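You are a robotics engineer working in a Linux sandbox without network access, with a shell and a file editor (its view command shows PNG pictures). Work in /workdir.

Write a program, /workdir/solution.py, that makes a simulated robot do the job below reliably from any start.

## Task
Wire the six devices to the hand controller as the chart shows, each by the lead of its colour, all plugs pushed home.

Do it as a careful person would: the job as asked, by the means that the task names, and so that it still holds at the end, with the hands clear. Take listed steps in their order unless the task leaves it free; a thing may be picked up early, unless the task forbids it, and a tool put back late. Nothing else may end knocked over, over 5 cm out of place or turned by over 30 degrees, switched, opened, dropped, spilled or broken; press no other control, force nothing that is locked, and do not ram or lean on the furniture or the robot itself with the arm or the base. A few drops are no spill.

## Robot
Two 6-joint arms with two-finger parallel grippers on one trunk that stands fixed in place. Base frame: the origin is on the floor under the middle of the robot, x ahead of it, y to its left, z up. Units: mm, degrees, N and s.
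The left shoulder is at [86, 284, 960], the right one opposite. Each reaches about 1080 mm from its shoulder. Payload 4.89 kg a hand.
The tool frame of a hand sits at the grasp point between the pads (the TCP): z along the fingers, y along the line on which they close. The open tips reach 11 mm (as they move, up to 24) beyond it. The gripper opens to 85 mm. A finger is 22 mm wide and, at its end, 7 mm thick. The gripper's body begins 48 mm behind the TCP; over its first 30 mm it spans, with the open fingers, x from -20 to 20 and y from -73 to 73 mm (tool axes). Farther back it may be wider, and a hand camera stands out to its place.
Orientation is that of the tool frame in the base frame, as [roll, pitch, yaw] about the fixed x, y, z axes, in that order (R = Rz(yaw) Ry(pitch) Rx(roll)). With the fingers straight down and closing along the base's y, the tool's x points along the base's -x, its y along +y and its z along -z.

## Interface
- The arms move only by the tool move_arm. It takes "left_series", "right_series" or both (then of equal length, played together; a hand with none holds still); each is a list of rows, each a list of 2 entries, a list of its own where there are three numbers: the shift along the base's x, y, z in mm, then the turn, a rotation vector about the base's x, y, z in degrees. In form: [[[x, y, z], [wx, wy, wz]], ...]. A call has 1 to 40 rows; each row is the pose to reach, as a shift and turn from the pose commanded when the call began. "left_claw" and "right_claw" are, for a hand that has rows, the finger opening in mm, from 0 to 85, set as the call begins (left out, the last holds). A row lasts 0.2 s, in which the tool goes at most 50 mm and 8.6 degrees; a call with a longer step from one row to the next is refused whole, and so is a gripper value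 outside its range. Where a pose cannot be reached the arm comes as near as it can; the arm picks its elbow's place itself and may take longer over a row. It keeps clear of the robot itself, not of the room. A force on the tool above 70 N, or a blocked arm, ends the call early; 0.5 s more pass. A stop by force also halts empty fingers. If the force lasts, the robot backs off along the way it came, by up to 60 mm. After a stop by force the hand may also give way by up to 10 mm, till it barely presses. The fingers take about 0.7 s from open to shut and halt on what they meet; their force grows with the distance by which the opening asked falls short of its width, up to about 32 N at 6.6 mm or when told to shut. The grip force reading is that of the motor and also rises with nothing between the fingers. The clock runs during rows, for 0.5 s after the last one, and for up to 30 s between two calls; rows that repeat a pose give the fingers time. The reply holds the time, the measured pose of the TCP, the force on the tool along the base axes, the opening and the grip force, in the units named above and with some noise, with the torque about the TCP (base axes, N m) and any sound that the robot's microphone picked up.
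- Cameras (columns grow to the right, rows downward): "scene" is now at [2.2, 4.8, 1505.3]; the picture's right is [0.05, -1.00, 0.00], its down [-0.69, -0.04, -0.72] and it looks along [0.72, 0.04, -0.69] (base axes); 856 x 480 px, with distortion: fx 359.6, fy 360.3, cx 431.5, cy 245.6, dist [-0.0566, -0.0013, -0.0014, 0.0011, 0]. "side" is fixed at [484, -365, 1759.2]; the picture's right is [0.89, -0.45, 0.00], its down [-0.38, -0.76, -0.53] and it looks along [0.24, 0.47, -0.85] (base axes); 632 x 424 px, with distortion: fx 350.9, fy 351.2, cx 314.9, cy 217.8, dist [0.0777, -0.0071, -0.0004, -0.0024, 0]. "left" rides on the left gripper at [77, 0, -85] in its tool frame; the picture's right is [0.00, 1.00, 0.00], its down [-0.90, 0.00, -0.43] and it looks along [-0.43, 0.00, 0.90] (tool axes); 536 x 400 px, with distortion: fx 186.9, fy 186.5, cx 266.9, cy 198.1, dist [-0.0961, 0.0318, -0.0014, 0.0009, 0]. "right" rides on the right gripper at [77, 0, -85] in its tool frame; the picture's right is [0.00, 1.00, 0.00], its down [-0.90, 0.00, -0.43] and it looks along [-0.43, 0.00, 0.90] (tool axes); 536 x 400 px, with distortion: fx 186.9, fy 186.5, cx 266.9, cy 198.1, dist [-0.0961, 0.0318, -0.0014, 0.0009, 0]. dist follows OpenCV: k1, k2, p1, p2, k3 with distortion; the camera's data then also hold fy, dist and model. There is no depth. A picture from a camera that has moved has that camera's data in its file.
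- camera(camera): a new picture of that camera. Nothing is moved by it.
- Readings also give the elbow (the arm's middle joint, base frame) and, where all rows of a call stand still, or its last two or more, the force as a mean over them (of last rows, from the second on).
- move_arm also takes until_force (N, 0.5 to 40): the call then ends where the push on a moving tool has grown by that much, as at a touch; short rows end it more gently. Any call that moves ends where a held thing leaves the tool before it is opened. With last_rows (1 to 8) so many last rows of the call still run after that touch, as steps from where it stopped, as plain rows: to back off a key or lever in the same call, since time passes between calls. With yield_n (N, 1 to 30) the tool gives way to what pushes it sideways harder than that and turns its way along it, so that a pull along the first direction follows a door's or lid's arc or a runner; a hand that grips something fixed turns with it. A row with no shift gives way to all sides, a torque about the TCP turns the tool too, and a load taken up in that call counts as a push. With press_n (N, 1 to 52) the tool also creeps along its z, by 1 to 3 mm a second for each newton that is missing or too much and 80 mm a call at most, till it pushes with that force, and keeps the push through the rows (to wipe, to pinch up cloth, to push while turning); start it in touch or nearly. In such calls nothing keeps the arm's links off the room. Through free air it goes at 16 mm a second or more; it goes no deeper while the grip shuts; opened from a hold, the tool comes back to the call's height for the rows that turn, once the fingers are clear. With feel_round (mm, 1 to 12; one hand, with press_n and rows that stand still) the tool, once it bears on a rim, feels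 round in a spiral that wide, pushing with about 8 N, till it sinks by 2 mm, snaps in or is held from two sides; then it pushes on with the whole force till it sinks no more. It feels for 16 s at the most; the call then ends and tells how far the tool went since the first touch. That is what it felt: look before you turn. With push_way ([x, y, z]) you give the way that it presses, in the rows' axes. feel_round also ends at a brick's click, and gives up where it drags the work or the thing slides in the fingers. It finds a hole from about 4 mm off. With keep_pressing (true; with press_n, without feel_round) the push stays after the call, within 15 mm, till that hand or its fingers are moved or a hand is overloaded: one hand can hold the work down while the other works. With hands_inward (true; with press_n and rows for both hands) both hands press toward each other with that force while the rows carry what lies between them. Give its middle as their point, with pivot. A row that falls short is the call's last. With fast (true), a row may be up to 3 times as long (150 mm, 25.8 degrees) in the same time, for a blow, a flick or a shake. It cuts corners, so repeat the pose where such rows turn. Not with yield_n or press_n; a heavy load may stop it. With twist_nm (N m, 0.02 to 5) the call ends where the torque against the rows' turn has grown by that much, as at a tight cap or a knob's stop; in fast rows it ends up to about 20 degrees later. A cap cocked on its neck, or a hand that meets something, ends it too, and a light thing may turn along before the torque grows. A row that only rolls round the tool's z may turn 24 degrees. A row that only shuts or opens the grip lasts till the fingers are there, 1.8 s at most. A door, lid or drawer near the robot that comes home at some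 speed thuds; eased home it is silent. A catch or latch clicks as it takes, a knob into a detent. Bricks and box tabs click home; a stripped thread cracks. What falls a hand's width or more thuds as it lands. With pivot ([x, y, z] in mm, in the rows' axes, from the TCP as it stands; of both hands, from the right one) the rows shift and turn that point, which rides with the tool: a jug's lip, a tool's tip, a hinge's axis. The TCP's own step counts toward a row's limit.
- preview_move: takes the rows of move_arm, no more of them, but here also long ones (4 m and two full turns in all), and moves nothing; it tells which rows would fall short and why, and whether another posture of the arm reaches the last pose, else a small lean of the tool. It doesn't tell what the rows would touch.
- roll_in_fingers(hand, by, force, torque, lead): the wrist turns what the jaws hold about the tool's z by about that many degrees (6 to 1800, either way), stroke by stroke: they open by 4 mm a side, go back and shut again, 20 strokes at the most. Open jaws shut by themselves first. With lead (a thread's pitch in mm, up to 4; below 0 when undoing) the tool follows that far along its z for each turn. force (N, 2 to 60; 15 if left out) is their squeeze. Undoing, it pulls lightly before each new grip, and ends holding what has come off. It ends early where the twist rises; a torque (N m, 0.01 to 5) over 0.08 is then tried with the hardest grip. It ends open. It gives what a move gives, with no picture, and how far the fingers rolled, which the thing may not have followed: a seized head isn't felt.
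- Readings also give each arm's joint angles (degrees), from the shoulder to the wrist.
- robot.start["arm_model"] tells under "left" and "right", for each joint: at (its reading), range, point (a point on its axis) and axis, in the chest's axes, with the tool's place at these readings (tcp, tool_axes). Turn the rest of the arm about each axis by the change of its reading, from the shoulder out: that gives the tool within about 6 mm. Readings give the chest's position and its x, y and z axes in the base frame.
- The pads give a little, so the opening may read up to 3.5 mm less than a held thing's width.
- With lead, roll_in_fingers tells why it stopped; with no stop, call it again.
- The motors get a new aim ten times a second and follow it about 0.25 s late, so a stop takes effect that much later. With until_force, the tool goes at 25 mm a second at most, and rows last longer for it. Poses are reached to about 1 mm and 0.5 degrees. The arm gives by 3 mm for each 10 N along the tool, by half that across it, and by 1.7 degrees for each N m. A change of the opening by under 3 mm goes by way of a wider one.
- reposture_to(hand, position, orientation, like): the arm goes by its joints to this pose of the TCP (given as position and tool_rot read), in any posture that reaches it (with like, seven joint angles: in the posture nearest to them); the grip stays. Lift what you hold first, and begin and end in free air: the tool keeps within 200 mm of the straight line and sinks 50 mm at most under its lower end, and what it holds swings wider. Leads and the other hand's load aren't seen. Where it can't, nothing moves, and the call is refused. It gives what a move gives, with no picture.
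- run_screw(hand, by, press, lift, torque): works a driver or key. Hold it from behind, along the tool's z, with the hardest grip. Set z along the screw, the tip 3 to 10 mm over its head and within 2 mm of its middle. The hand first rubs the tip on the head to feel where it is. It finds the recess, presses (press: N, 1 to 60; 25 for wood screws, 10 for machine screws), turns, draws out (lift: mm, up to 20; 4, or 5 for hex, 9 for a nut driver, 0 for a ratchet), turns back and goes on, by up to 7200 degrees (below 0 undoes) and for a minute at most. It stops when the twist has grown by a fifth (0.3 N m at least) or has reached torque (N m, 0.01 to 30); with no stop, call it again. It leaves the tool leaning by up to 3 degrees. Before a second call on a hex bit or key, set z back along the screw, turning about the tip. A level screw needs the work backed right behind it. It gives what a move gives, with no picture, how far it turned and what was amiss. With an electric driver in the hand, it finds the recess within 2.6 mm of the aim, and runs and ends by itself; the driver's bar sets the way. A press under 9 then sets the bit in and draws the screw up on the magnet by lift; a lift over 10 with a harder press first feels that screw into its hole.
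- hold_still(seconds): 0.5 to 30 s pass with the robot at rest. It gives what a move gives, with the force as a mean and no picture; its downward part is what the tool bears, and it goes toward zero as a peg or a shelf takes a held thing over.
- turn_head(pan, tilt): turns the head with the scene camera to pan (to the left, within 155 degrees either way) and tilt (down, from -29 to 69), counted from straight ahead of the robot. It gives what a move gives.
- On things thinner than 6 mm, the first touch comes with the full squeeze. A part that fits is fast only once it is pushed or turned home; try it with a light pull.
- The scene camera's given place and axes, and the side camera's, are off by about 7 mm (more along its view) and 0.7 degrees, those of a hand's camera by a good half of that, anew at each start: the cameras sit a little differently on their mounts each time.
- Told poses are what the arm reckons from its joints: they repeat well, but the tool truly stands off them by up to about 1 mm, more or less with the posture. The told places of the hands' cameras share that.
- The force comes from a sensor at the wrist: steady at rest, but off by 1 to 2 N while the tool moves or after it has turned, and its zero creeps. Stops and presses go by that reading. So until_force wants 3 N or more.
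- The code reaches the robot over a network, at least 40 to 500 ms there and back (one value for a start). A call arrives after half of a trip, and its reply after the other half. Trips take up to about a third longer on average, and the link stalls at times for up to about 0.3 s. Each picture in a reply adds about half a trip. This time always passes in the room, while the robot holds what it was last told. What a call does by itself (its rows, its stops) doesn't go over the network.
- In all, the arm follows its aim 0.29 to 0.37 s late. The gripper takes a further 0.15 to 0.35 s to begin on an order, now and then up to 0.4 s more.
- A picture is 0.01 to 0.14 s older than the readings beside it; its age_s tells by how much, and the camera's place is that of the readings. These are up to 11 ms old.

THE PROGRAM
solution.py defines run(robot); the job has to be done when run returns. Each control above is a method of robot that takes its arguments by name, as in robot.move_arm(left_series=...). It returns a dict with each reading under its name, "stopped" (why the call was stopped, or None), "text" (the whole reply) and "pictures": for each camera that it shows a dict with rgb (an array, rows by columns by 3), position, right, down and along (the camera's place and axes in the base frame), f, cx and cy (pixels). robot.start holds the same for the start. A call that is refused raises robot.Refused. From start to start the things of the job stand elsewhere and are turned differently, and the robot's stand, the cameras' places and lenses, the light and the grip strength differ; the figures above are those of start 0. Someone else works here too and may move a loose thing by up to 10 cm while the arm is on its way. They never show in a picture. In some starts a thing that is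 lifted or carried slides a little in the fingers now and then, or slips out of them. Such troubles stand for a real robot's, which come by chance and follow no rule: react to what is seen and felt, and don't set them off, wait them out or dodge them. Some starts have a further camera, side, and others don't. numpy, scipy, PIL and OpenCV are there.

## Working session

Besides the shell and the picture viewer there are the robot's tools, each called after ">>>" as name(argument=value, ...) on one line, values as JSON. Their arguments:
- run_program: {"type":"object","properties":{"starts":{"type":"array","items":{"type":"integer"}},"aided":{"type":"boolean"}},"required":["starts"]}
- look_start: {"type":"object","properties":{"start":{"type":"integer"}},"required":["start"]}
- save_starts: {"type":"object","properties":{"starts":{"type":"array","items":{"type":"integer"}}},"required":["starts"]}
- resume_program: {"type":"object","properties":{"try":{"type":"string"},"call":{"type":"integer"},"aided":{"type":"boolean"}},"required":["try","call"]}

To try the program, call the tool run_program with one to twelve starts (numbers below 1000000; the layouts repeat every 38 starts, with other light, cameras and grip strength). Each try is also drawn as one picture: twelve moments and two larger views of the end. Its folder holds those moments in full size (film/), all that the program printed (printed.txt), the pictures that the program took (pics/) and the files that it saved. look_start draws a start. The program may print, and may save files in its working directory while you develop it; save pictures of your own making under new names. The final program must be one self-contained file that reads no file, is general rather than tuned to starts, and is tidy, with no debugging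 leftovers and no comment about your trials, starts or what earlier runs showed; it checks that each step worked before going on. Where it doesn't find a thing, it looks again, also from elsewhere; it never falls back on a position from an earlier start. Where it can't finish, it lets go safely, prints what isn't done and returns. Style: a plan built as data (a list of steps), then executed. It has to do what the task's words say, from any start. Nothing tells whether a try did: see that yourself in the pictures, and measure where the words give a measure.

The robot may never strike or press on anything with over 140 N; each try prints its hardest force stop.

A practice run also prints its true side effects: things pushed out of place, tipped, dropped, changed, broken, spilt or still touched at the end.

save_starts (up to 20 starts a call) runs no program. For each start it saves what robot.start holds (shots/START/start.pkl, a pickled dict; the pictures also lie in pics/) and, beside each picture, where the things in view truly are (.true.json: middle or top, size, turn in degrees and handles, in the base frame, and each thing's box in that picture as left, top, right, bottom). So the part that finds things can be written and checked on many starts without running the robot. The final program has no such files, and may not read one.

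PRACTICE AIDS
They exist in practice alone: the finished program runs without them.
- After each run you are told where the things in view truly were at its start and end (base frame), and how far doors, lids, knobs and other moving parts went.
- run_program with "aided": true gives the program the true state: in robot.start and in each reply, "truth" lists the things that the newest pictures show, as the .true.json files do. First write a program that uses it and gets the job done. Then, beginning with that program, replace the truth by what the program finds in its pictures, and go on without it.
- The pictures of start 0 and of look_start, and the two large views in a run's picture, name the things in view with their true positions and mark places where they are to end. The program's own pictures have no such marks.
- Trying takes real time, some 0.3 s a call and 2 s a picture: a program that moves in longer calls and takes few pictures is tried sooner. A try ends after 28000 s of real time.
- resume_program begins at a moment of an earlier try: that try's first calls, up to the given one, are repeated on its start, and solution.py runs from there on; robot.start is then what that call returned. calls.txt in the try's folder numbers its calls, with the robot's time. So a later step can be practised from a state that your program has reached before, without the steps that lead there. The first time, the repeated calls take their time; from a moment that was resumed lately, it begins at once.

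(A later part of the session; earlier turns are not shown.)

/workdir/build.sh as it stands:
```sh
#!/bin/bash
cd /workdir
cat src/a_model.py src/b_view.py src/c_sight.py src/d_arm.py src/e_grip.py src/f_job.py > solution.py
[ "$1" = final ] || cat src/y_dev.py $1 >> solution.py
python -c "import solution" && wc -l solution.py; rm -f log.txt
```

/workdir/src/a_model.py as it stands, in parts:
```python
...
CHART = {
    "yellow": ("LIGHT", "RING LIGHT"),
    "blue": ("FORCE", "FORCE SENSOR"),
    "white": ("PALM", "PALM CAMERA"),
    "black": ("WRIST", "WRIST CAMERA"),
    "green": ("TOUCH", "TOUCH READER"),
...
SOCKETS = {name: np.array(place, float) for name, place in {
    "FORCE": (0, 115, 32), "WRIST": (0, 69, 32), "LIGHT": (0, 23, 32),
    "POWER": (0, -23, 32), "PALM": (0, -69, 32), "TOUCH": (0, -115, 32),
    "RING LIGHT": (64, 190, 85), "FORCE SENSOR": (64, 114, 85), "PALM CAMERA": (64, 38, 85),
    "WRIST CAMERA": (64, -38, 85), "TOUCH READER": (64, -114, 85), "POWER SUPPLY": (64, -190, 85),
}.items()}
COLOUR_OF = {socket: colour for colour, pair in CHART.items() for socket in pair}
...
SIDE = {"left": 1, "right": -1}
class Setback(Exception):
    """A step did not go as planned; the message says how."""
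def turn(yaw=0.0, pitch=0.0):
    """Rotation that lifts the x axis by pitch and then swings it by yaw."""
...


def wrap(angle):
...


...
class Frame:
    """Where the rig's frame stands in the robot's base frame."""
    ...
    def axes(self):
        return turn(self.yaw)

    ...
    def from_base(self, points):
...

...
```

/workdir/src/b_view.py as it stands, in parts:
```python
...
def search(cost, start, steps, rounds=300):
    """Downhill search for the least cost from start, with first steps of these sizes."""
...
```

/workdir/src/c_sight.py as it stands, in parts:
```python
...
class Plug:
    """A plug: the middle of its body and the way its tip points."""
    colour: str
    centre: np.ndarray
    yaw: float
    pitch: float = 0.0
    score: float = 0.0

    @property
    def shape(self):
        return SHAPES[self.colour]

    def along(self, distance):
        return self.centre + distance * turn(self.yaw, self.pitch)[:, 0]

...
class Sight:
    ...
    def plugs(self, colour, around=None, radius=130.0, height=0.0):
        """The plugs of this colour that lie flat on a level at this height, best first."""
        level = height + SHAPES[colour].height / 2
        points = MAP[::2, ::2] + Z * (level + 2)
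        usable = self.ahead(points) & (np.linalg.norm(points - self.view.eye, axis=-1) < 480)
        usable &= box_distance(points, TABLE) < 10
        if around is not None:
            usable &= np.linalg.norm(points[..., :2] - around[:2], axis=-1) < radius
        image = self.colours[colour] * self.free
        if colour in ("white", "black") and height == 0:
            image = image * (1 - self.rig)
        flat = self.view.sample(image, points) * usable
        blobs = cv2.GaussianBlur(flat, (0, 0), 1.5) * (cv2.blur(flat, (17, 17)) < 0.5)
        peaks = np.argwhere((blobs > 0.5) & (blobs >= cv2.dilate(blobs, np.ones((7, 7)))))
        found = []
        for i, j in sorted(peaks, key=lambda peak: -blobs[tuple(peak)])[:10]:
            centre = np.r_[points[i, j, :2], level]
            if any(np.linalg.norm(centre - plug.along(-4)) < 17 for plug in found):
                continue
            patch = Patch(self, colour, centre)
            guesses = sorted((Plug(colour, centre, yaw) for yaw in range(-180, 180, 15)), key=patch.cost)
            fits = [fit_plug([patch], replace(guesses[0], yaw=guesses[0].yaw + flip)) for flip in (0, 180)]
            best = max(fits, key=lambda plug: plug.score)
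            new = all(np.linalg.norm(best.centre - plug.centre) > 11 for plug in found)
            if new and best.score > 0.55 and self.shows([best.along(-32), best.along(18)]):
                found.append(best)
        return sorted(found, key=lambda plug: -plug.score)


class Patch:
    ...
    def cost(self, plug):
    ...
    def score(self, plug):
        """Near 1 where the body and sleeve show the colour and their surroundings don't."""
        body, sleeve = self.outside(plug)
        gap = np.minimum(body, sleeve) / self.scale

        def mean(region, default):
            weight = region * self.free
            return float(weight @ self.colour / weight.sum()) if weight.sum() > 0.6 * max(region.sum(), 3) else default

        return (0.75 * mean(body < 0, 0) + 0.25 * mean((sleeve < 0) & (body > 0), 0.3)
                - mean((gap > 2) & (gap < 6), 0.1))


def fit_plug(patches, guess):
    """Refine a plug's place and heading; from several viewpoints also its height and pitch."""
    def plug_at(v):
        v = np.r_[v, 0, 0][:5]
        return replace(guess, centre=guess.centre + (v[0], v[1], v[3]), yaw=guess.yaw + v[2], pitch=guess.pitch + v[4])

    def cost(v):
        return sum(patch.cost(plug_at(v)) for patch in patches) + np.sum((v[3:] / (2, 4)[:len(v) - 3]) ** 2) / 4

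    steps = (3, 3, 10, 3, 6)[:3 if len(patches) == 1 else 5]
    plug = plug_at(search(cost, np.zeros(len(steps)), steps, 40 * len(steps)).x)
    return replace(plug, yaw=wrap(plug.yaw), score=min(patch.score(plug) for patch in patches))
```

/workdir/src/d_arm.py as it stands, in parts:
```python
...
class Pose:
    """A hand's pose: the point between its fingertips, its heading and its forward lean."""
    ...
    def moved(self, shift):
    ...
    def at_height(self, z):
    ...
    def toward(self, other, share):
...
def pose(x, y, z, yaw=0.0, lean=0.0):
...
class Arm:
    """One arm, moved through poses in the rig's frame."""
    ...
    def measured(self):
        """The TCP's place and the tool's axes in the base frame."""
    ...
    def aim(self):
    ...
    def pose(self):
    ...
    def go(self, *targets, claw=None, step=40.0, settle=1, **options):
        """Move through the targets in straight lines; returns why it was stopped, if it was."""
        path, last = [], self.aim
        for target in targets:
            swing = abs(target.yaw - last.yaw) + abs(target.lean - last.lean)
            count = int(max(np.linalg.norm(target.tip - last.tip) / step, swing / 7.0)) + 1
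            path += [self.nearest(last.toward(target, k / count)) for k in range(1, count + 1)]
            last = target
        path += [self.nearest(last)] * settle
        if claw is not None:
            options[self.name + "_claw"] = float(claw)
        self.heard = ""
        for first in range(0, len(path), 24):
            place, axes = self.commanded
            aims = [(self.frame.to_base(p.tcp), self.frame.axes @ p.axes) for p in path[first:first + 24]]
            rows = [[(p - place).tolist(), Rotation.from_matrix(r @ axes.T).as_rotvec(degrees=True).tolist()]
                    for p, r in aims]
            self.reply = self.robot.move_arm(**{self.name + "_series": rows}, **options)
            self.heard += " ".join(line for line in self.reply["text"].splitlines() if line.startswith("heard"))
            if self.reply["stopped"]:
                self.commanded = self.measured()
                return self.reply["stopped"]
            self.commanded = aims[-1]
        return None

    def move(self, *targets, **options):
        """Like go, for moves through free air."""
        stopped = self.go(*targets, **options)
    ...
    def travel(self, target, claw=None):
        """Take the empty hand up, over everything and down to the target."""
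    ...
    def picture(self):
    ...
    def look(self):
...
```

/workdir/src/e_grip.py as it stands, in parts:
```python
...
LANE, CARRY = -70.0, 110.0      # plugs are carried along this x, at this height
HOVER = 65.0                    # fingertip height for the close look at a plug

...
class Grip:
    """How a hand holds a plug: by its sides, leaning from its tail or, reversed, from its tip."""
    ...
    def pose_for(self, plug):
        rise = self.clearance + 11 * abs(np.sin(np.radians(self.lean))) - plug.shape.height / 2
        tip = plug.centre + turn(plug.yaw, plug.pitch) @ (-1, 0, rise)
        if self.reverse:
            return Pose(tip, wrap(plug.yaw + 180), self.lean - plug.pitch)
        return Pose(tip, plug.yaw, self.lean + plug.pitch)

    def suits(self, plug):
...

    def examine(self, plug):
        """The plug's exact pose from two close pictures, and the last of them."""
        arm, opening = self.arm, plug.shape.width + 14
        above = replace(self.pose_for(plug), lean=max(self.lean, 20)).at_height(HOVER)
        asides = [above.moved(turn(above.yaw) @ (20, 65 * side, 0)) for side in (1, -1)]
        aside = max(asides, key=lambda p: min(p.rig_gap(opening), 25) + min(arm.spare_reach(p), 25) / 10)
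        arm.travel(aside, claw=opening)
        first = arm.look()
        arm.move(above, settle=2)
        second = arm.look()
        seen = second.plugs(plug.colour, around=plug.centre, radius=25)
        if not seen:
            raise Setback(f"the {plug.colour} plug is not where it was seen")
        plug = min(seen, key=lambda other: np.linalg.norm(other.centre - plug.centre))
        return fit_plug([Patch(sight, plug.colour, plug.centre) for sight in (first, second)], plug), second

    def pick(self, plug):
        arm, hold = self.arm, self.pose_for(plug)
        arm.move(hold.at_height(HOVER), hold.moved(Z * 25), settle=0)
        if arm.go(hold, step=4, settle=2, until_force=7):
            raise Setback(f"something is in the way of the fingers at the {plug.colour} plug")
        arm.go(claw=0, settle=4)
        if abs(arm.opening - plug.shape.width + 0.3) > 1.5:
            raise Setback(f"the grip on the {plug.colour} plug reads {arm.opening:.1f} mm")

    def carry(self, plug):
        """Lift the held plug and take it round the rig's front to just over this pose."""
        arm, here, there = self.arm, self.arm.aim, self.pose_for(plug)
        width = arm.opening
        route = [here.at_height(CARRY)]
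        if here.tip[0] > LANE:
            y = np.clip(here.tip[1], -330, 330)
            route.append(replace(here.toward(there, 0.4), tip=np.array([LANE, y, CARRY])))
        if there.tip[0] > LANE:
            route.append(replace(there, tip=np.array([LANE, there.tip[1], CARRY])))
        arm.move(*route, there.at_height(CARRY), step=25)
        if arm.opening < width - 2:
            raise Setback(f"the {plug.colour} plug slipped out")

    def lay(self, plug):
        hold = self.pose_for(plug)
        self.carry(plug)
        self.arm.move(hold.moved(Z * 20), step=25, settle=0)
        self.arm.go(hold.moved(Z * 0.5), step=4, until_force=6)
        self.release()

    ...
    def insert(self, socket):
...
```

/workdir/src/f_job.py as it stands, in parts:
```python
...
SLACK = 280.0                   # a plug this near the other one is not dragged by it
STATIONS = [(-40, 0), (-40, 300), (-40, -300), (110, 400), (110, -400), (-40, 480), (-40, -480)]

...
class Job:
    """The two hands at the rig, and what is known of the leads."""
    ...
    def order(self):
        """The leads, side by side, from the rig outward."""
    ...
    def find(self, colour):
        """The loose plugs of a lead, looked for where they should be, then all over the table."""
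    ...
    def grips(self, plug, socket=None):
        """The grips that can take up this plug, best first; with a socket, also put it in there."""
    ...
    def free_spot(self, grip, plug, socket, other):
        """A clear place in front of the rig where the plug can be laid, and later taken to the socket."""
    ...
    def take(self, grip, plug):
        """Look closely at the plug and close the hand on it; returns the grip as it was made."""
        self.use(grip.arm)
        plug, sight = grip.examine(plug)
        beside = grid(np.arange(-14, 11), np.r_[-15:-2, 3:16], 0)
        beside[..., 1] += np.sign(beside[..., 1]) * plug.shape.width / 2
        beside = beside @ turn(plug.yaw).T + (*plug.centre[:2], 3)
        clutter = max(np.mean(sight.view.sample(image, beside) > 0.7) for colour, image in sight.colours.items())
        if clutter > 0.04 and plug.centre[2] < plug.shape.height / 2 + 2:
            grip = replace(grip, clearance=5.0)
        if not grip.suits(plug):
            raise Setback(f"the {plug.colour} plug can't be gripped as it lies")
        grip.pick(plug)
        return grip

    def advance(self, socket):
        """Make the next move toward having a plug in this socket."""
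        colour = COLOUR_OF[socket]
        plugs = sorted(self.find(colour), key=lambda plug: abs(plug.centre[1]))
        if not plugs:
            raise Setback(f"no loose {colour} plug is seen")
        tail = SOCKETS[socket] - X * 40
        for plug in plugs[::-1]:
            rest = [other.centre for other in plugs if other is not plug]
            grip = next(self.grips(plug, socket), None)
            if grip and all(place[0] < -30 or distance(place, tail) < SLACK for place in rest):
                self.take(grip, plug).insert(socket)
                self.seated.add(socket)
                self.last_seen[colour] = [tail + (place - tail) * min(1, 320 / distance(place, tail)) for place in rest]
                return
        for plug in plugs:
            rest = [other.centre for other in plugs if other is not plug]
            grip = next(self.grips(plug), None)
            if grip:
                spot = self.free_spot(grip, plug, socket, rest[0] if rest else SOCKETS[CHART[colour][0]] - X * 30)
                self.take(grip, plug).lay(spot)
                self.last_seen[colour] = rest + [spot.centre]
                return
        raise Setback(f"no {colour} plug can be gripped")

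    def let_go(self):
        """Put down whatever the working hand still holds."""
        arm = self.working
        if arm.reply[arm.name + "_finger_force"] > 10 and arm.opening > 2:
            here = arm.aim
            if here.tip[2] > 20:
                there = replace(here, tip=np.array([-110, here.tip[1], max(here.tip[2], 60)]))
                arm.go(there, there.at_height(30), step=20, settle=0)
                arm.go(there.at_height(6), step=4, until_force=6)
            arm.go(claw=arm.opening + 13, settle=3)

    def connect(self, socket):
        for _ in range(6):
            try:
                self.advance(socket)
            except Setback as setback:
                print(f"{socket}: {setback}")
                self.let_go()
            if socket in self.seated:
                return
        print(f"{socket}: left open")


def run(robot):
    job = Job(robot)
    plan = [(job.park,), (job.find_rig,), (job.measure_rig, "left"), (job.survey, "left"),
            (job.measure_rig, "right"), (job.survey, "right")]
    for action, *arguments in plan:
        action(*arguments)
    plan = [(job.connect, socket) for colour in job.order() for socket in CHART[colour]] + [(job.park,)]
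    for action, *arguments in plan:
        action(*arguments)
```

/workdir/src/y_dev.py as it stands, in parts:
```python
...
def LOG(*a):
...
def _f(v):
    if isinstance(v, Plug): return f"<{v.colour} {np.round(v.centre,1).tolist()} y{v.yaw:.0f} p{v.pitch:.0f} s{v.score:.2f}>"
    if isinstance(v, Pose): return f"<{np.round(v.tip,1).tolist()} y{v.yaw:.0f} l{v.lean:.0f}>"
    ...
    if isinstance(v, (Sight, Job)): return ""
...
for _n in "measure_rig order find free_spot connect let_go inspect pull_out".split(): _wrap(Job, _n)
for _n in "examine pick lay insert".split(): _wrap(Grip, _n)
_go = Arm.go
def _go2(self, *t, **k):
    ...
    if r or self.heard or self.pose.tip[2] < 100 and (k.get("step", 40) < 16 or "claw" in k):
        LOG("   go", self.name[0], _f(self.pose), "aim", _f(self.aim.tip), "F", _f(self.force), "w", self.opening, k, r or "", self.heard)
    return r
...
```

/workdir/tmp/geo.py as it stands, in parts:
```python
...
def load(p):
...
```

View /workdir/tmp/a.png

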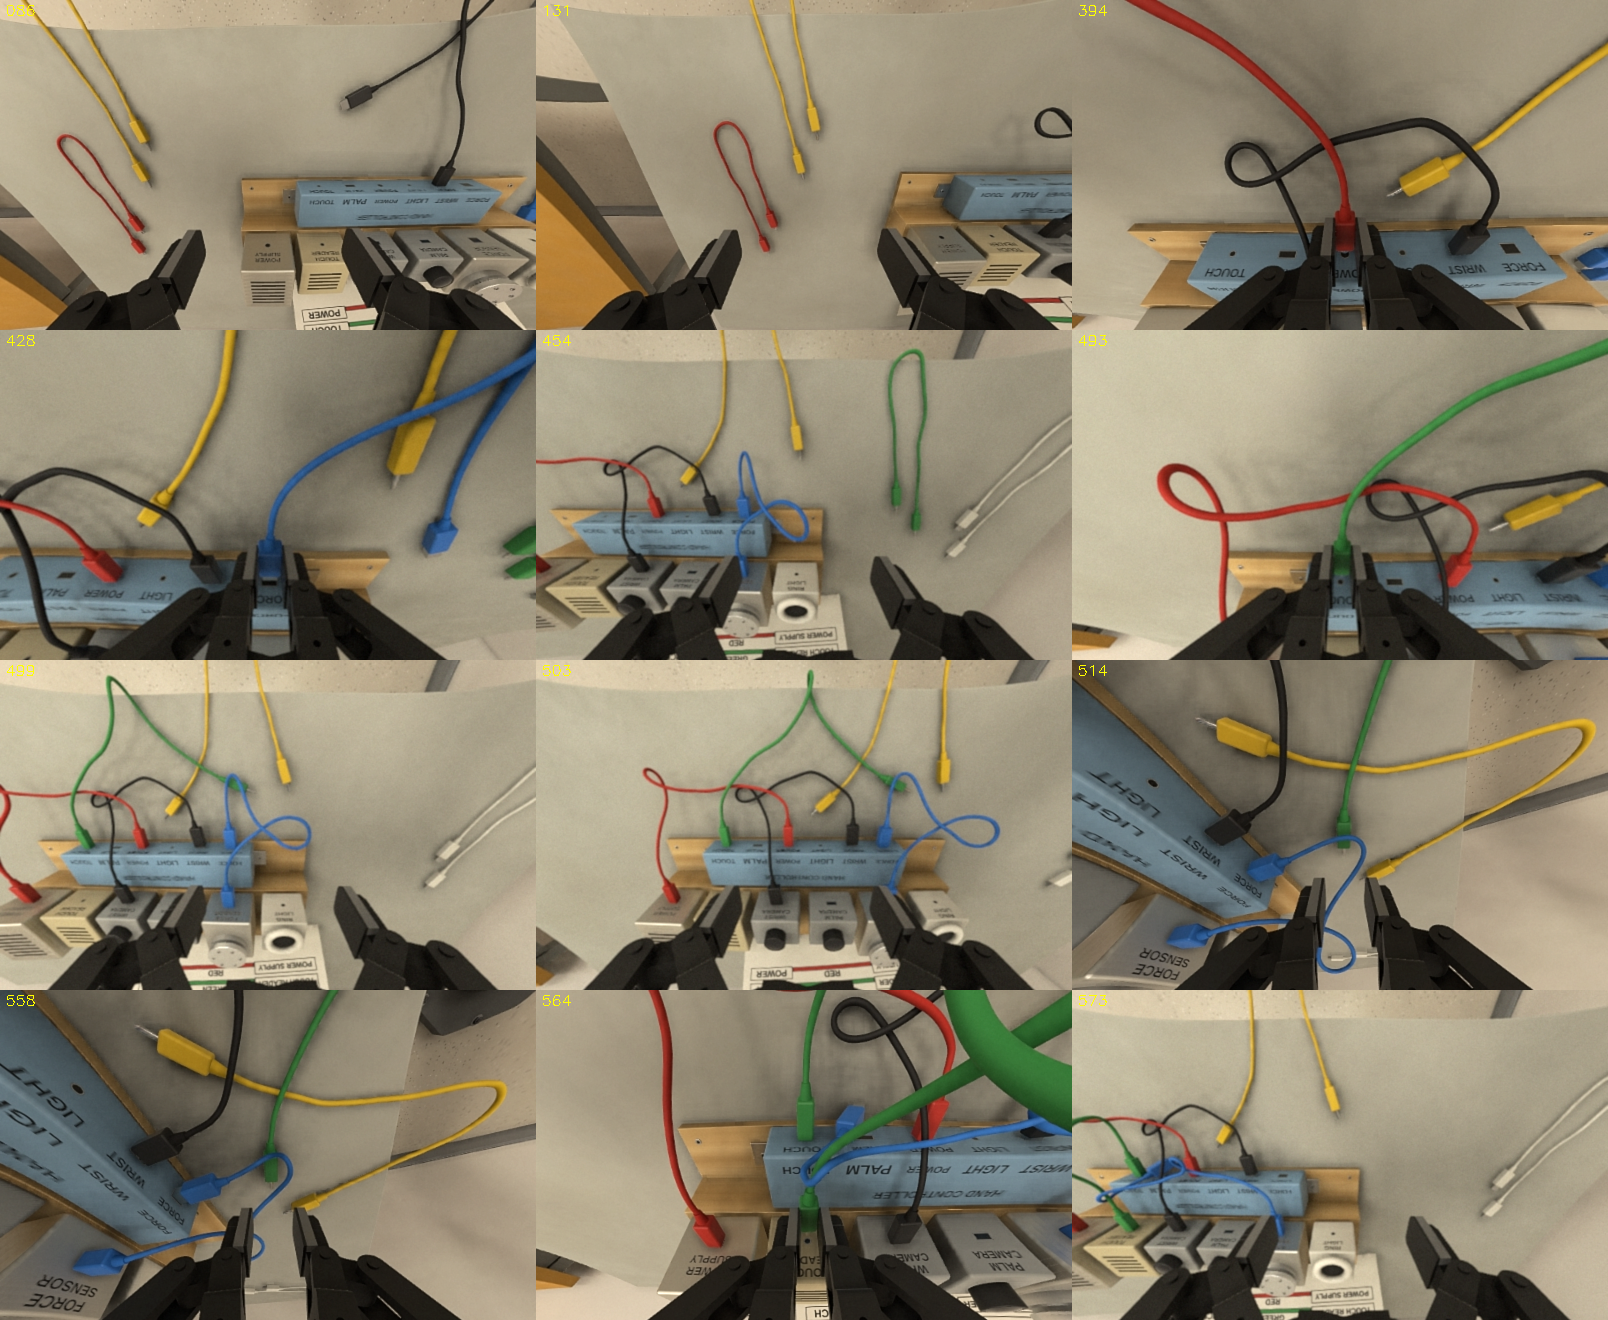

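```bash
cd /workdir; grep -n -E " 2(5[5-9]|6[0-3])\.[0-9] s" runs/007_start1/calls.txt; grep -v -E "move_arm|camera" runs/007_start1/calls.txt | head -5; grep -B3 -A3 "left the tool" runs/007_start19/log.txt | cut -c1-220 | head -12
cat > src/z_exp.py <<'E'

def setup(robot, cal):
    job = Job(robot) if "arm_model" in robot.start else None
    for h, v in cal.items():
        a = job.arms[h]; a.frame = Frame(np.array(v[:3]), v[3]); a.mount = np.array(v[4:])
    return job
def show(a, tag):
    print(tag, _f(a.pose), "F", _f(a.force), "w", a.opening, (a.reply["stopped"] or "")[:150], a.heard, a.reply["clock"])
def _run(robot):
    job = setup(robot, {"right": [789.0245875750446, -50.03609213140045, 741.069776209531, 0.0587439581936017, -2.521475688439428, 1.7289624918933248, 7.212416974015808, -0.40460377281293575, -0.426303556482756, 0.599442988007781]})
    a = job.arms["right"]; show(a, "start")
    a.go(a.aim.moved(X*4), step=4)
    a.go(settle=2, press_n=20, feel_round=5, push_way=[1, 0, 0]); show(a, "feel"); print([l for l in a.reply["text"].splitlines() if not l.startswith(("left", "right", "chest", "head", "clock"))])
    a.commanded = a.measured()
    a.go(settle=2); show(a, "still")
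    a.go(a.aim.moved(X*20), step=2, until_force=20); show(a, "push")
    for k in range(9):
        a.go(a.aim.moved(-X*1.2), settle=2); show(a, "pull")
E
./build.sh src/z_exp.py
```

```text
139:139 255.0 s move_arm
140:140 256.6 s move_arm
141:141 259.0 s move_arm
142:142 259.2 s camera
143:143 261.8 s move_arm
144:144 263.8 s move_arm
[637 1176]    go r <[-103.5, -70.3, 8.4] y-13 l10> aim [-103.7, -70.4, 8.5] F [0.3, 0.1, 0.3] w 30.8 {'step': 4, 'settle': 2, 'until_force': 7}  
[638 1178]    go r <[-103.4, -70.3, 8.6] y-13 l10> aim [-103.7, -70.4, 8.5] F [0.4, -0.2, 0.3] w 17.2 {'claw': 0, 'settle': 4}  
[638 1178] > insert <right l20 c5.0> PALM
[639 1180]    go r <[-99.4, -69.7, 108.5] y-11 l11> aim [-99.4, -69.7, 108.5] F [1.1, -0.1, -0.4] w 0.0 {'step': 25} stopped in row 8 (right hand): the held thing left the tool; the commanded pose is now the measured one
[639 1180] !! insert the right hand was stopped: stopped in row 8 (right hand): the held thing left the tool; the commanded pose is now the measured one
[639 1180] > let_go 
[639 1180] > connect  PALM CAMERA
[639 1180] > find  white
1024 solution.py
```

```bash
cd /workdir; python - <<'E'
s=open('src/z_exp.py').read()
s=s.replace('''    job = Job(robot) if "arm_model" in robot.start else None
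''','''    if "arm_model" not in robot.start:
        print("no arm model")
        robot.start["arm_model"] = {h: {"point": [[86, 284 * s, 0]]} for h, s in SIDE.items()}
    job = Job(robot)
''')
open('src/z_exp.py','w').write(s)
import pickle
st=pickle.load(open('shots/1/start.pkl','rb')); print(st['arm_model']['left']['point'][0])
E
./build.sh src/z_exp.py
```

```text
[60.0, 420.0, 0.0]
1027 solution.py
```

>>> resume_program(try="007_start1", call=141)

```text
start 1: the program ran to its end; ended at 284 s after 14 calls; force stops 0; side effects: hc yellow lead b is still touched; picture: runs/008_start1/film.png
truly, at the start (base frame, mm): yellow lead middle [633.0, -459.0, 742.0]; yellow plug middle [714.0, -419.0, 746.0], turned -77.0 degrees; yellow plug middle [775.0, -439.0, 746.0], turned -77.0 degrees; blue lead middle [776.0, 236.0, 743.0]; blue plug middle [866.0, 239.0, 747.0], turned -75.0 degrees; blue plug middle [910.0, 286.0, 747.0], turned -75.0 degrees; white lead middle [736.0, 483.0, 742.0]; white plug middle [806.0, 429.0, 745.0], turned -114.0 degrees; white plug middle [870.0, 438.0, 745.0], turned -114.0 degrees; black lead middle [694.0, -355.0, 742.0]; black plug middle [776.0, -320.0, 745.0], turned -80.0 degrees; black plug middle [836.0, -344.0, 745.0], turned -80.0 degrees; green lead middle [679.0, 292.0, 742.0]; green plug middle [769.0, 293.0, 746.0], turned -76.0 degrees; green plug middle [815.0, 339.0, 746.0], turned -76.0 degrees; red lead middle [799.0, -528.0, 742.0]
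truly, at the end (base frame, mm): yellow lead middle [622.0, -43.0, 750.0]; yellow plug middle [646.0, -146.0, 746.0], turned -161.0 degrees; yellow plug middle [762.0, -27.0, 775.0], turned -90.0 degrees; blue lead middle [776.0, 236.0, 743.0]; blue plug middle [866.0, 239.0, 747.0], turned -75.0 degrees; blue plug middle [910.0, 286.0, 747.0], turned -75.0 degrees; white lead middle [736.0, 483.0, 742.0]; white plug middle [806.0, 429.0, 745.0], turned -114.0 degrees; white plug middle [870.0, 438.0, 745.0], turned -114.0 degrees; black lead middle [732.0, -80.0, 783.0]; black plug middle [838.0, -88.0, 826.0], turned -90.0 degrees; black plug middle [774.0, 19.0, 773.0], turned -89.0 degrees; green lead middle [679.0, 292.0, 742.0]; green plug middle [769.0, 293.0, 746.0], turned -76.0 degrees; green plug middle [815.0, 339.0, 746.0], turned -76.0 degrees; red lead middle [799.0, -528.0, 742.0]
start <[-35.1, 23.2, 31.1] y0 l20> F [1.1, 0.2, 0.6] w 12.1   259.0
feel <[-21.4, 22.7, 35.2] y0 l17> F [-1.0, 0.3, 0.2] w 12.1 stopped in row 2 (right hand): it sank and bears again, or is held from two sides; the commanded pose is now the measured one  266.9
['the right tool went since the first touch: [8.8, -0.8, 4.6]', 'stopped in row 2 (right hand): it sank and bears again, or is held from two sides; the commanded pose is now the measured one']
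still <[-21.4, 22.7, 35.2] y0 l17> F [-0.4, 0.0, -0.3] w 12.1   268.1
push <[-21.3, 22.7, 35.5] y0 l16> F [-1.8, -0.5, -0.2] w 12.1 stopped in row 6 (right hand): the force on the tool changed by as much as was asked; the commanded pose now lies on the row's line, as far along as t  270.1
pull <[-21.3, 22.6, 35.4] y-0 l17> F [-0.5, -0.7, -0.7] w 12.1   271.6
pull <[-21.3, 22.7, 35.3] y0 l17> F [2.9, -0.4, -1.3] w 12.1   273.1
pull <[-21.5, 22.7, 35.2] y0 l17> F [8.7, -0.0, -1.6] w 12.1   274.5
pull <[-24.2, 22.8, 35.6] y0 l17> F [5.7, 0.2, 0.0] w 12.1   276.0
pull <[-27.1, 22.8, 35.9] y-0 l17> F [1.1, -1.2, 1.5] w 12.1   277.5
pull <[-28.4, 22.9, 34.9] y0 l16> F [0.5, 0.1, -0.3] w 12.1   278.9
pull <[-29.2, 23.2, 34.8] y0 l17> F [0.8, 0.1, -0.2] w 12.1   280.4
pull <[-30.3, 23.2, 34.8] y0 l17> F [0.4, -0.1, -0.3] w 12.1   281.9
pull <[-31.2, 23.2, 34.7] y0 l17> F [0.4, -0.0, -0.7] w 12.1   283.4
clock 283.4 calls 14
```

```bash
cd /workdir; python - <<'E'
s=open('src/z_exp.py').read()
s=s[:s.index('    a.go(a.aim.moved(X*4), step=4)')]+'''    for k in range(9):
        a.go(a.aim.moved(-X*1.2), settle=2); show(a, "pull")
    a.go(a.aim.moved(X*25), step=2, until_force=20); show(a, "push")
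    a.go(claw=30, settle=3)
    a.travel(pose(-40, -250, 175, 0, 0))
    r = robot.move_arm(right_series=[[[0, 40*k, 0], [0,0,0]] for k in range(1, 17)]+[[[0, 640, 0], [0,0,0]]]*2); print(r["right_position"], r["stopped"], r["text"].splitlines()[-1][:200])
    r = robot.move_arm(right_series=[[[0, -30, 0], [0,0,0]]]*4); print(r["right_position"], r["stopped"])
    a.reply = r; a.commanded = a.measured()
    a.travel(pose(-40, -250, 175, 0, 0), claw=20); show(a, "back")
    p = np.array([-78.7, -369.8, 0]) - turn(13)[:, 0]*60
    a.travel(Pose(p + Z*30, 13, 0)); a.picture()
    a.go(Pose(p - Z*3, 13, 0), step=2, until_force=4); show(a, "touch")
    a.go(a.aim.moved(Z*1.2), claw=0, settle=4); show(a, "pinch"); print(a.reply["right_finger_force"])
    a.go(a.aim.moved(Z*60), step=20); show(a, "lift"); a.picture()
    a.go(a.aim.moved(Z*40+Y*60), step=20); show(a, "lift"); a.picture()
    a.go(a.aim.at_height(4), step=20); a.go(claw=20, settle=3); a.travel(pose(-40, -330, 175, 0, 0), claw=85); a.picture()
'''
open('src/z_exp.py','w').write(s)
E
./build.sh src/z_exp.py
```

```text
1036 solution.py
```

>>> resume_program(try="007_start1", call=81)

```text
start 1: the program ran to its end; ended at 194 s after 30 calls; force stops 0; side effects: none; picture: runs/009_start1/film.png
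truly, at the start (base frame, mm): yellow lead middle [633.0, -459.0, 742.0]; yellow plug middle [714.0, -419.0, 746.0], turned -77.0 degrees; yellow plug middle [775.0, -439.0, 746.0], turned -77.0 degrees; blue lead middle [776.0, 236.0, 743.0]; blue plug middle [866.0, 239.0, 747.0], turned -75.0 degrees; blue plug middle [910.0, 286.0, 747.0], turned -75.0 degrees; white lead middle [736.0, 483.0, 742.0]; white plug middle [806.0, 429.0, 745.0], turned -114.0 degrees; white plug middle [870.0, 438.0, 745.0], turned -114.0 degrees; black lead middle [694.0, -355.0, 742.0]; black plug middle [776.0, -320.0, 745.0], turned -80.0 degrees; black plug middle [836.0, -344.0, 745.0], turned -80.0 degrees; green lead middle [679.0, 292.0, 742.0]; green plug middle [769.0, 293.0, 746.0], turned -76.0 degrees; green plug middle [815.0, 339.0, 746.0], turned -76.0 degrees; red lead middle [799.0, -528.0, 742.0]
truly, at the end (base frame, mm): yellow lead middle [631.0, -407.0, 742.0]; yellow plug middle [713.0, -357.0, 747.0], turned -77.0 degrees; yellow plug middle [776.0, -435.0, 746.0], turned -95.0 degrees; blue lead middle [776.0, 236.0, 743.0]; blue plug middle [866.0, 239.0, 747.0], turned -75.0 degrees; blue plug middle [910.0, 286.0, 747.0], turned -75.0 degrees; white lead middle [736.0, 483.0, 742.0]; white plug middle [806.0, 429.0, 745.0], turned -114.0 degrees; white plug middle [870.0, 438.0, 745.0], turned -114.0 degrees; black lead middle [636.0, -19.0, 750.0]; black plug middle [674.0, -120.0, 745.0], turned -152.0 degrees; black plug middle [774.0, 19.0, 773.0], turned -90.0 degrees; green lead middle [679.0, 292.0, 742.0]; green plug middle [769.0, 293.0, 746.0], turned -76.0 degrees; green plug middle [815.0, 339.0, 746.0], turned -76.0 degrees; red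 lead middle [799.0, -528.0, 742.0]
start <[-16.9, 68.7, 32.4] y0 l20> F [-1.3, -0.2, -0.5] w 16.7 stopped in row 12 (right hand): the force on the tool changed by as much as was asked; the commanded pose now lies on the row's line, as far along as   140.3
pull <[-16.9, 68.7, 32.2] y0 l20> F [-0.9, -0.2, -1.6] w 16.7   141.7
pull <[-17.0, 68.7, 32.0] y0 l20> F [4.9, 0.2, -1.4] w 16.7   143.2
pull <[-17.0, 68.7, 32.0] y0 l21> F [8.6, 0.5, -2.1] w 16.7   144.7
pull <[-18.0, 68.7, 31.9] y0 l21> F [9.0, 0.3, -2.0] w 16.7   146.1
pull <[-19.0, 68.8, 31.9] y0 l21> F [9.3, 0.2, -2.0] w 16.7   147.6
pull <[-20.2, 68.5, 31.8] y0 l21> F [9.3, 0.4, -1.6] w 16.7   149.1
pull <[-24.3, 69.1, 32.1] y0 l20> F [0.1, -1.1, 0.2] w 16.7  heard: pop 150.5
pull <[-25.8, 69.2, 32.0] y0 l20> F [0.0, 0.0, -0.9] w 16.7   152.0
pull <[-27.1, 69.4, 32.2] y0 l20> F [0.2, 0.1, -0.4] w 16.7   153.5
push <[-16.9, 68.8, 32.2] y0 l20> F [-0.9, 0.1, -0.4] w 16.7 stopped in row 11 (right hand): the force on the tool changed by as much as was asked; the commanded pose now lies on the row's line, as far along as  heard: snap 156.4
[747.9, 159.0, 939.0] None head pan, tilt: [-4.5, 45.7]
[748.2, 129.2, 938.8] None
back <[-39.7, -249.7, 175.3] y-0 l0> F [0.2, -0.1, 0.4] w 19.5   171.5
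touch <[-136.6, -383.2, -0.4] y13 l-0> F [0.1, 0.1, 0.7] w 19.5 stopped in row 18 (right hand): the force on the tool changed by as much as was asked; the commanded pose now lies on the row's line, as far along as   179.3
pinch <[-136.5, -383.3, 0.8] y13 l-0> F [0.2, -0.2, -0.4] w 3.1   181.2
40.4
lift <[-136.7, -383.2, 60.9] y13 l-0> F [-0.0, -0.2, -0.4] w 3.1   183.1
lift <[-136.6, -322.7, 100.3] y13 l-0> F [-0.5, -0.3, -0.7] w 3.1   185.3
clock 193.5 calls 30
```

```bash
cd /workdir; python - <<'E'
c=open('src/c_sight.py').read()
i=c.index('def fit_plug(')
c=c[:i]+'''    def fit(self, guess):
        """Refine a plug's place and heading."""
        def plug_at(v):
            return replace(guess, centre=guess.centre + (v[0], v[1], 0), yaw=wrap(guess.yaw + v[2]))

        plug = plug_at(search(lambda v: self.cost(plug_at(v)), (0, 0, 0), (3, 3, 10), 120).x)
        return replace(plug, score=self.score(plug))
'''
c=c.replace("gap < 6), 0.1))\n\n\n    def fit","gap < 6), 0.1))\n\n    def fit")
c=c.replace("fit_plug([patch], replace(guesses[0], yaw=guesses[0].yaw + flip))","patch.fit(replace(guesses[0], yaw=guesses[0].yaw + flip))")
c=c.replace("    pitch: float = 0.0\n","").replace("turn(self.yaw, self.pitch)","turn(self.yaw)")
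open('src/c_sight.py','w').write(c)

d=open('src/d_arm.py').read()
d=d.replace('''            if self.reply["stopped"]:
                self.commanded = self.measured()
                return self.reply["stopped"]
            self.commanded = aims[-1]
''','''            if self.reply["stopped"]:
                self.commanded = self.measured()
                return self.reply["stopped"]
            self.commanded = aims[-1]
            if np.linalg.norm(self.measured()[0] - self.commanded[0]) > 15:
                self.commanded = self.measured()
                return "it fell short of its aim"
''')
open('src/d_arm.py','w').write(d)

e=open('src/e_grip.py').read()
e=e.replace("turn(plug.yaw, plug.pitch)","turn(plug.yaw)").replace('''        if self.reverse:
            return Pose(tip, wrap(plug.yaw + 180), self.lean - plug.pitch)
        return Pose(tip, plug.yaw, self.lean + plug.pitch)
''','''        return Pose(tip, wrap(plug.yaw + 180 * self.reverse), self.lean)
''')
i,j=e.index('    def examine('),e.index('    def pick(')
e=e[:i]+'''    def examine(self, plug):
        """The plug's exact pose from a close picture, and that picture."""
        self.arm.travel(self.pose_for(plug).at_height(HOVER), claw=plug.shape.width + 14)
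        sight = self.arm.look()
        seen = sight.plugs(plug.colour, around=plug.centre, radius=25)
        if not seen:
            raise Setback(f"the {plug.colour} plug is not where it was seen")
        return min(seen, key=lambda other: np.linalg.norm(other.centre - plug.centre)), sight

'''+e[j:]
e=e.replace('''        if arm.go(hold, step=4, settle=2, until_force=7):''','''        if arm.go(hold, step=4, settle=2, until_force=7) and arm.pose.tip[2] > hold.tip[2] + 1.5:''')
e=e.replace('''    def lay(self, plug):''','''    def hoist(self, landing, socket):
        """Lift the whole lead clear, then lay it out from the landing place toward the socket."""
        arm, here = self.arm, self.arm.aim
        way = (SOCKETS[socket][1] - landing[1], LANE - landing[0])
        yaw = np.degrees(np.arctan2(*way))
        ahead = turn(yaw)[:, 0]

        def over(distance, height):
            return Pose(np.r_[landing[:2], height] + distance * ahead, yaw, self.lean)

        top = replace(here, tip=np.array([min(here.tip[0], 60), here.tip[1], HANG]))
        front = replace(top.toward(over(0, HANG), 0.5), tip=np.array([LANE, here.tip[1], HANG]))
        arm.move(here.moved(Z * 60), top, step=25)
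        arm.move(front, over(30, HANG), step=20, settle=3)
        self.hung()
        arm.move(over(30, 370), over(100, 290), over(190, 180), step=15)

    def hung(self):
        pass

    def lay(self, plug):''')
e=e.replace("HOVER = 65.0 ","HANG = 450.0                    # from this height a lead hangs free\nHOVER = 65.0 ")
e=e.replace('''        route = [here.at_height(CARRY)]
        if here.tip[0] > LANE:''','''        route = [here.at_height(CARRY)] if here.tip[2] < CARRY else []
        if here.tip[0] > LANE + 5:''')
open('src/e_grip.py','w').write(e)

f=open('src/f_job.py').read()
i,j=f.index('    def advance('),f.index('    def let_go(')
f=f[:i]+'''    def advance(self, socket):
        """Make the next move toward having a plug in this socket."""
        colour = COLOUR_OF[socket]
        plugs = sorted(self.find(colour), key=lambda plug: abs(plug.centre[1]))
        if not plugs:
            raise Setback(f"no loose {colour} plug is seen")
        anchor = [other for other in CHART[colour] if other in self.seated]
        side = np.sign(plugs[0].centre[1])
        landing = np.array([LANE, SOCKETS[socket][1] + side * 260, 0])
        for plug in plugs:
            grip = next(self.grips(plug, socket), None)
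            if grip:
                grip = self.take(grip, plug)
                if not anchor:
                    grip.hoist(landing, socket)
                    self.last_seen[colour] = [landing]
                grip.insert(socket)
                self.seated.add(socket)
                return
        for plug in plugs:
            rest = [other.centre for other in plugs if other is not plug]
            grip = next(self.grips(plug), None)
            if grip:
                spot = self.free_spot(grip, plug, socket, rest[0] if rest else SOCKETS[CHART[colour][0]] - X * 30)
                self.take(grip, plug).lay(spot)
                self.last_seen[colour] = rest + [spot.centre]
                return
        raise Setback(f"no {colour} plug can be gripped")

'''+f[j:]
f=f.replace('''    plan = [(job.connect, socket) for colour in job.order() for socket in CHART[colour]] + [(job.park,)]''',
'''    plan = [(job.connect, socket) for socket in ORDER] + [(job.park,)]''')
f=f.replace('''STATIONS =''','''ORDER = ["WRIST", "WRIST CAMERA", "TOUCH", "TOUCH READER", "LIGHT", "RING LIGHT", "POWER", "POWER SUPPLY",
         "FORCE", "FORCE SENSOR", "PALM CAMERA", "PALM"]
STATIONS =''')
f=f.replace("for _ in range(6):","for _ in range(3):")
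f=f.replace("if clutter > 0.04 and plug.centre[2] < plug.shape.height / 2 + 2:","if clutter > 0.06:")
open('src/f_job.py','w').write(f)

y=open('src/y_dev.py').read()
y=y.replace(" p{v.pitch:.0f}","").replace('"examine pick lay insert"','"examine pick lay insert hoist"')
y=y.replace('''_go = Arm.go''','''def _scene(self):
    r = self.arm.robot.camera(camera="scene"); LOG("   scene", _f(self.arm.pose))
    for t in r.get("truth") or []:
        if "plug" in t["name"] and (t["centre"][2] > 755 and self.arm.frame.from_base(t["centre"])[0] < -25): LOG("      true", t["name"], _f(self.arm.frame.from_base(t["centre"])))
Grip.hung = _scene
_go = Arm.go''')
y=y.replace('''r or "", self.heard)''','''(r or "").split("): ")[-1][:40], self.heard)''')
open('src/y_dev.py','w').write(y)
E
./build.sh
```

```text
1024 solution.py
```

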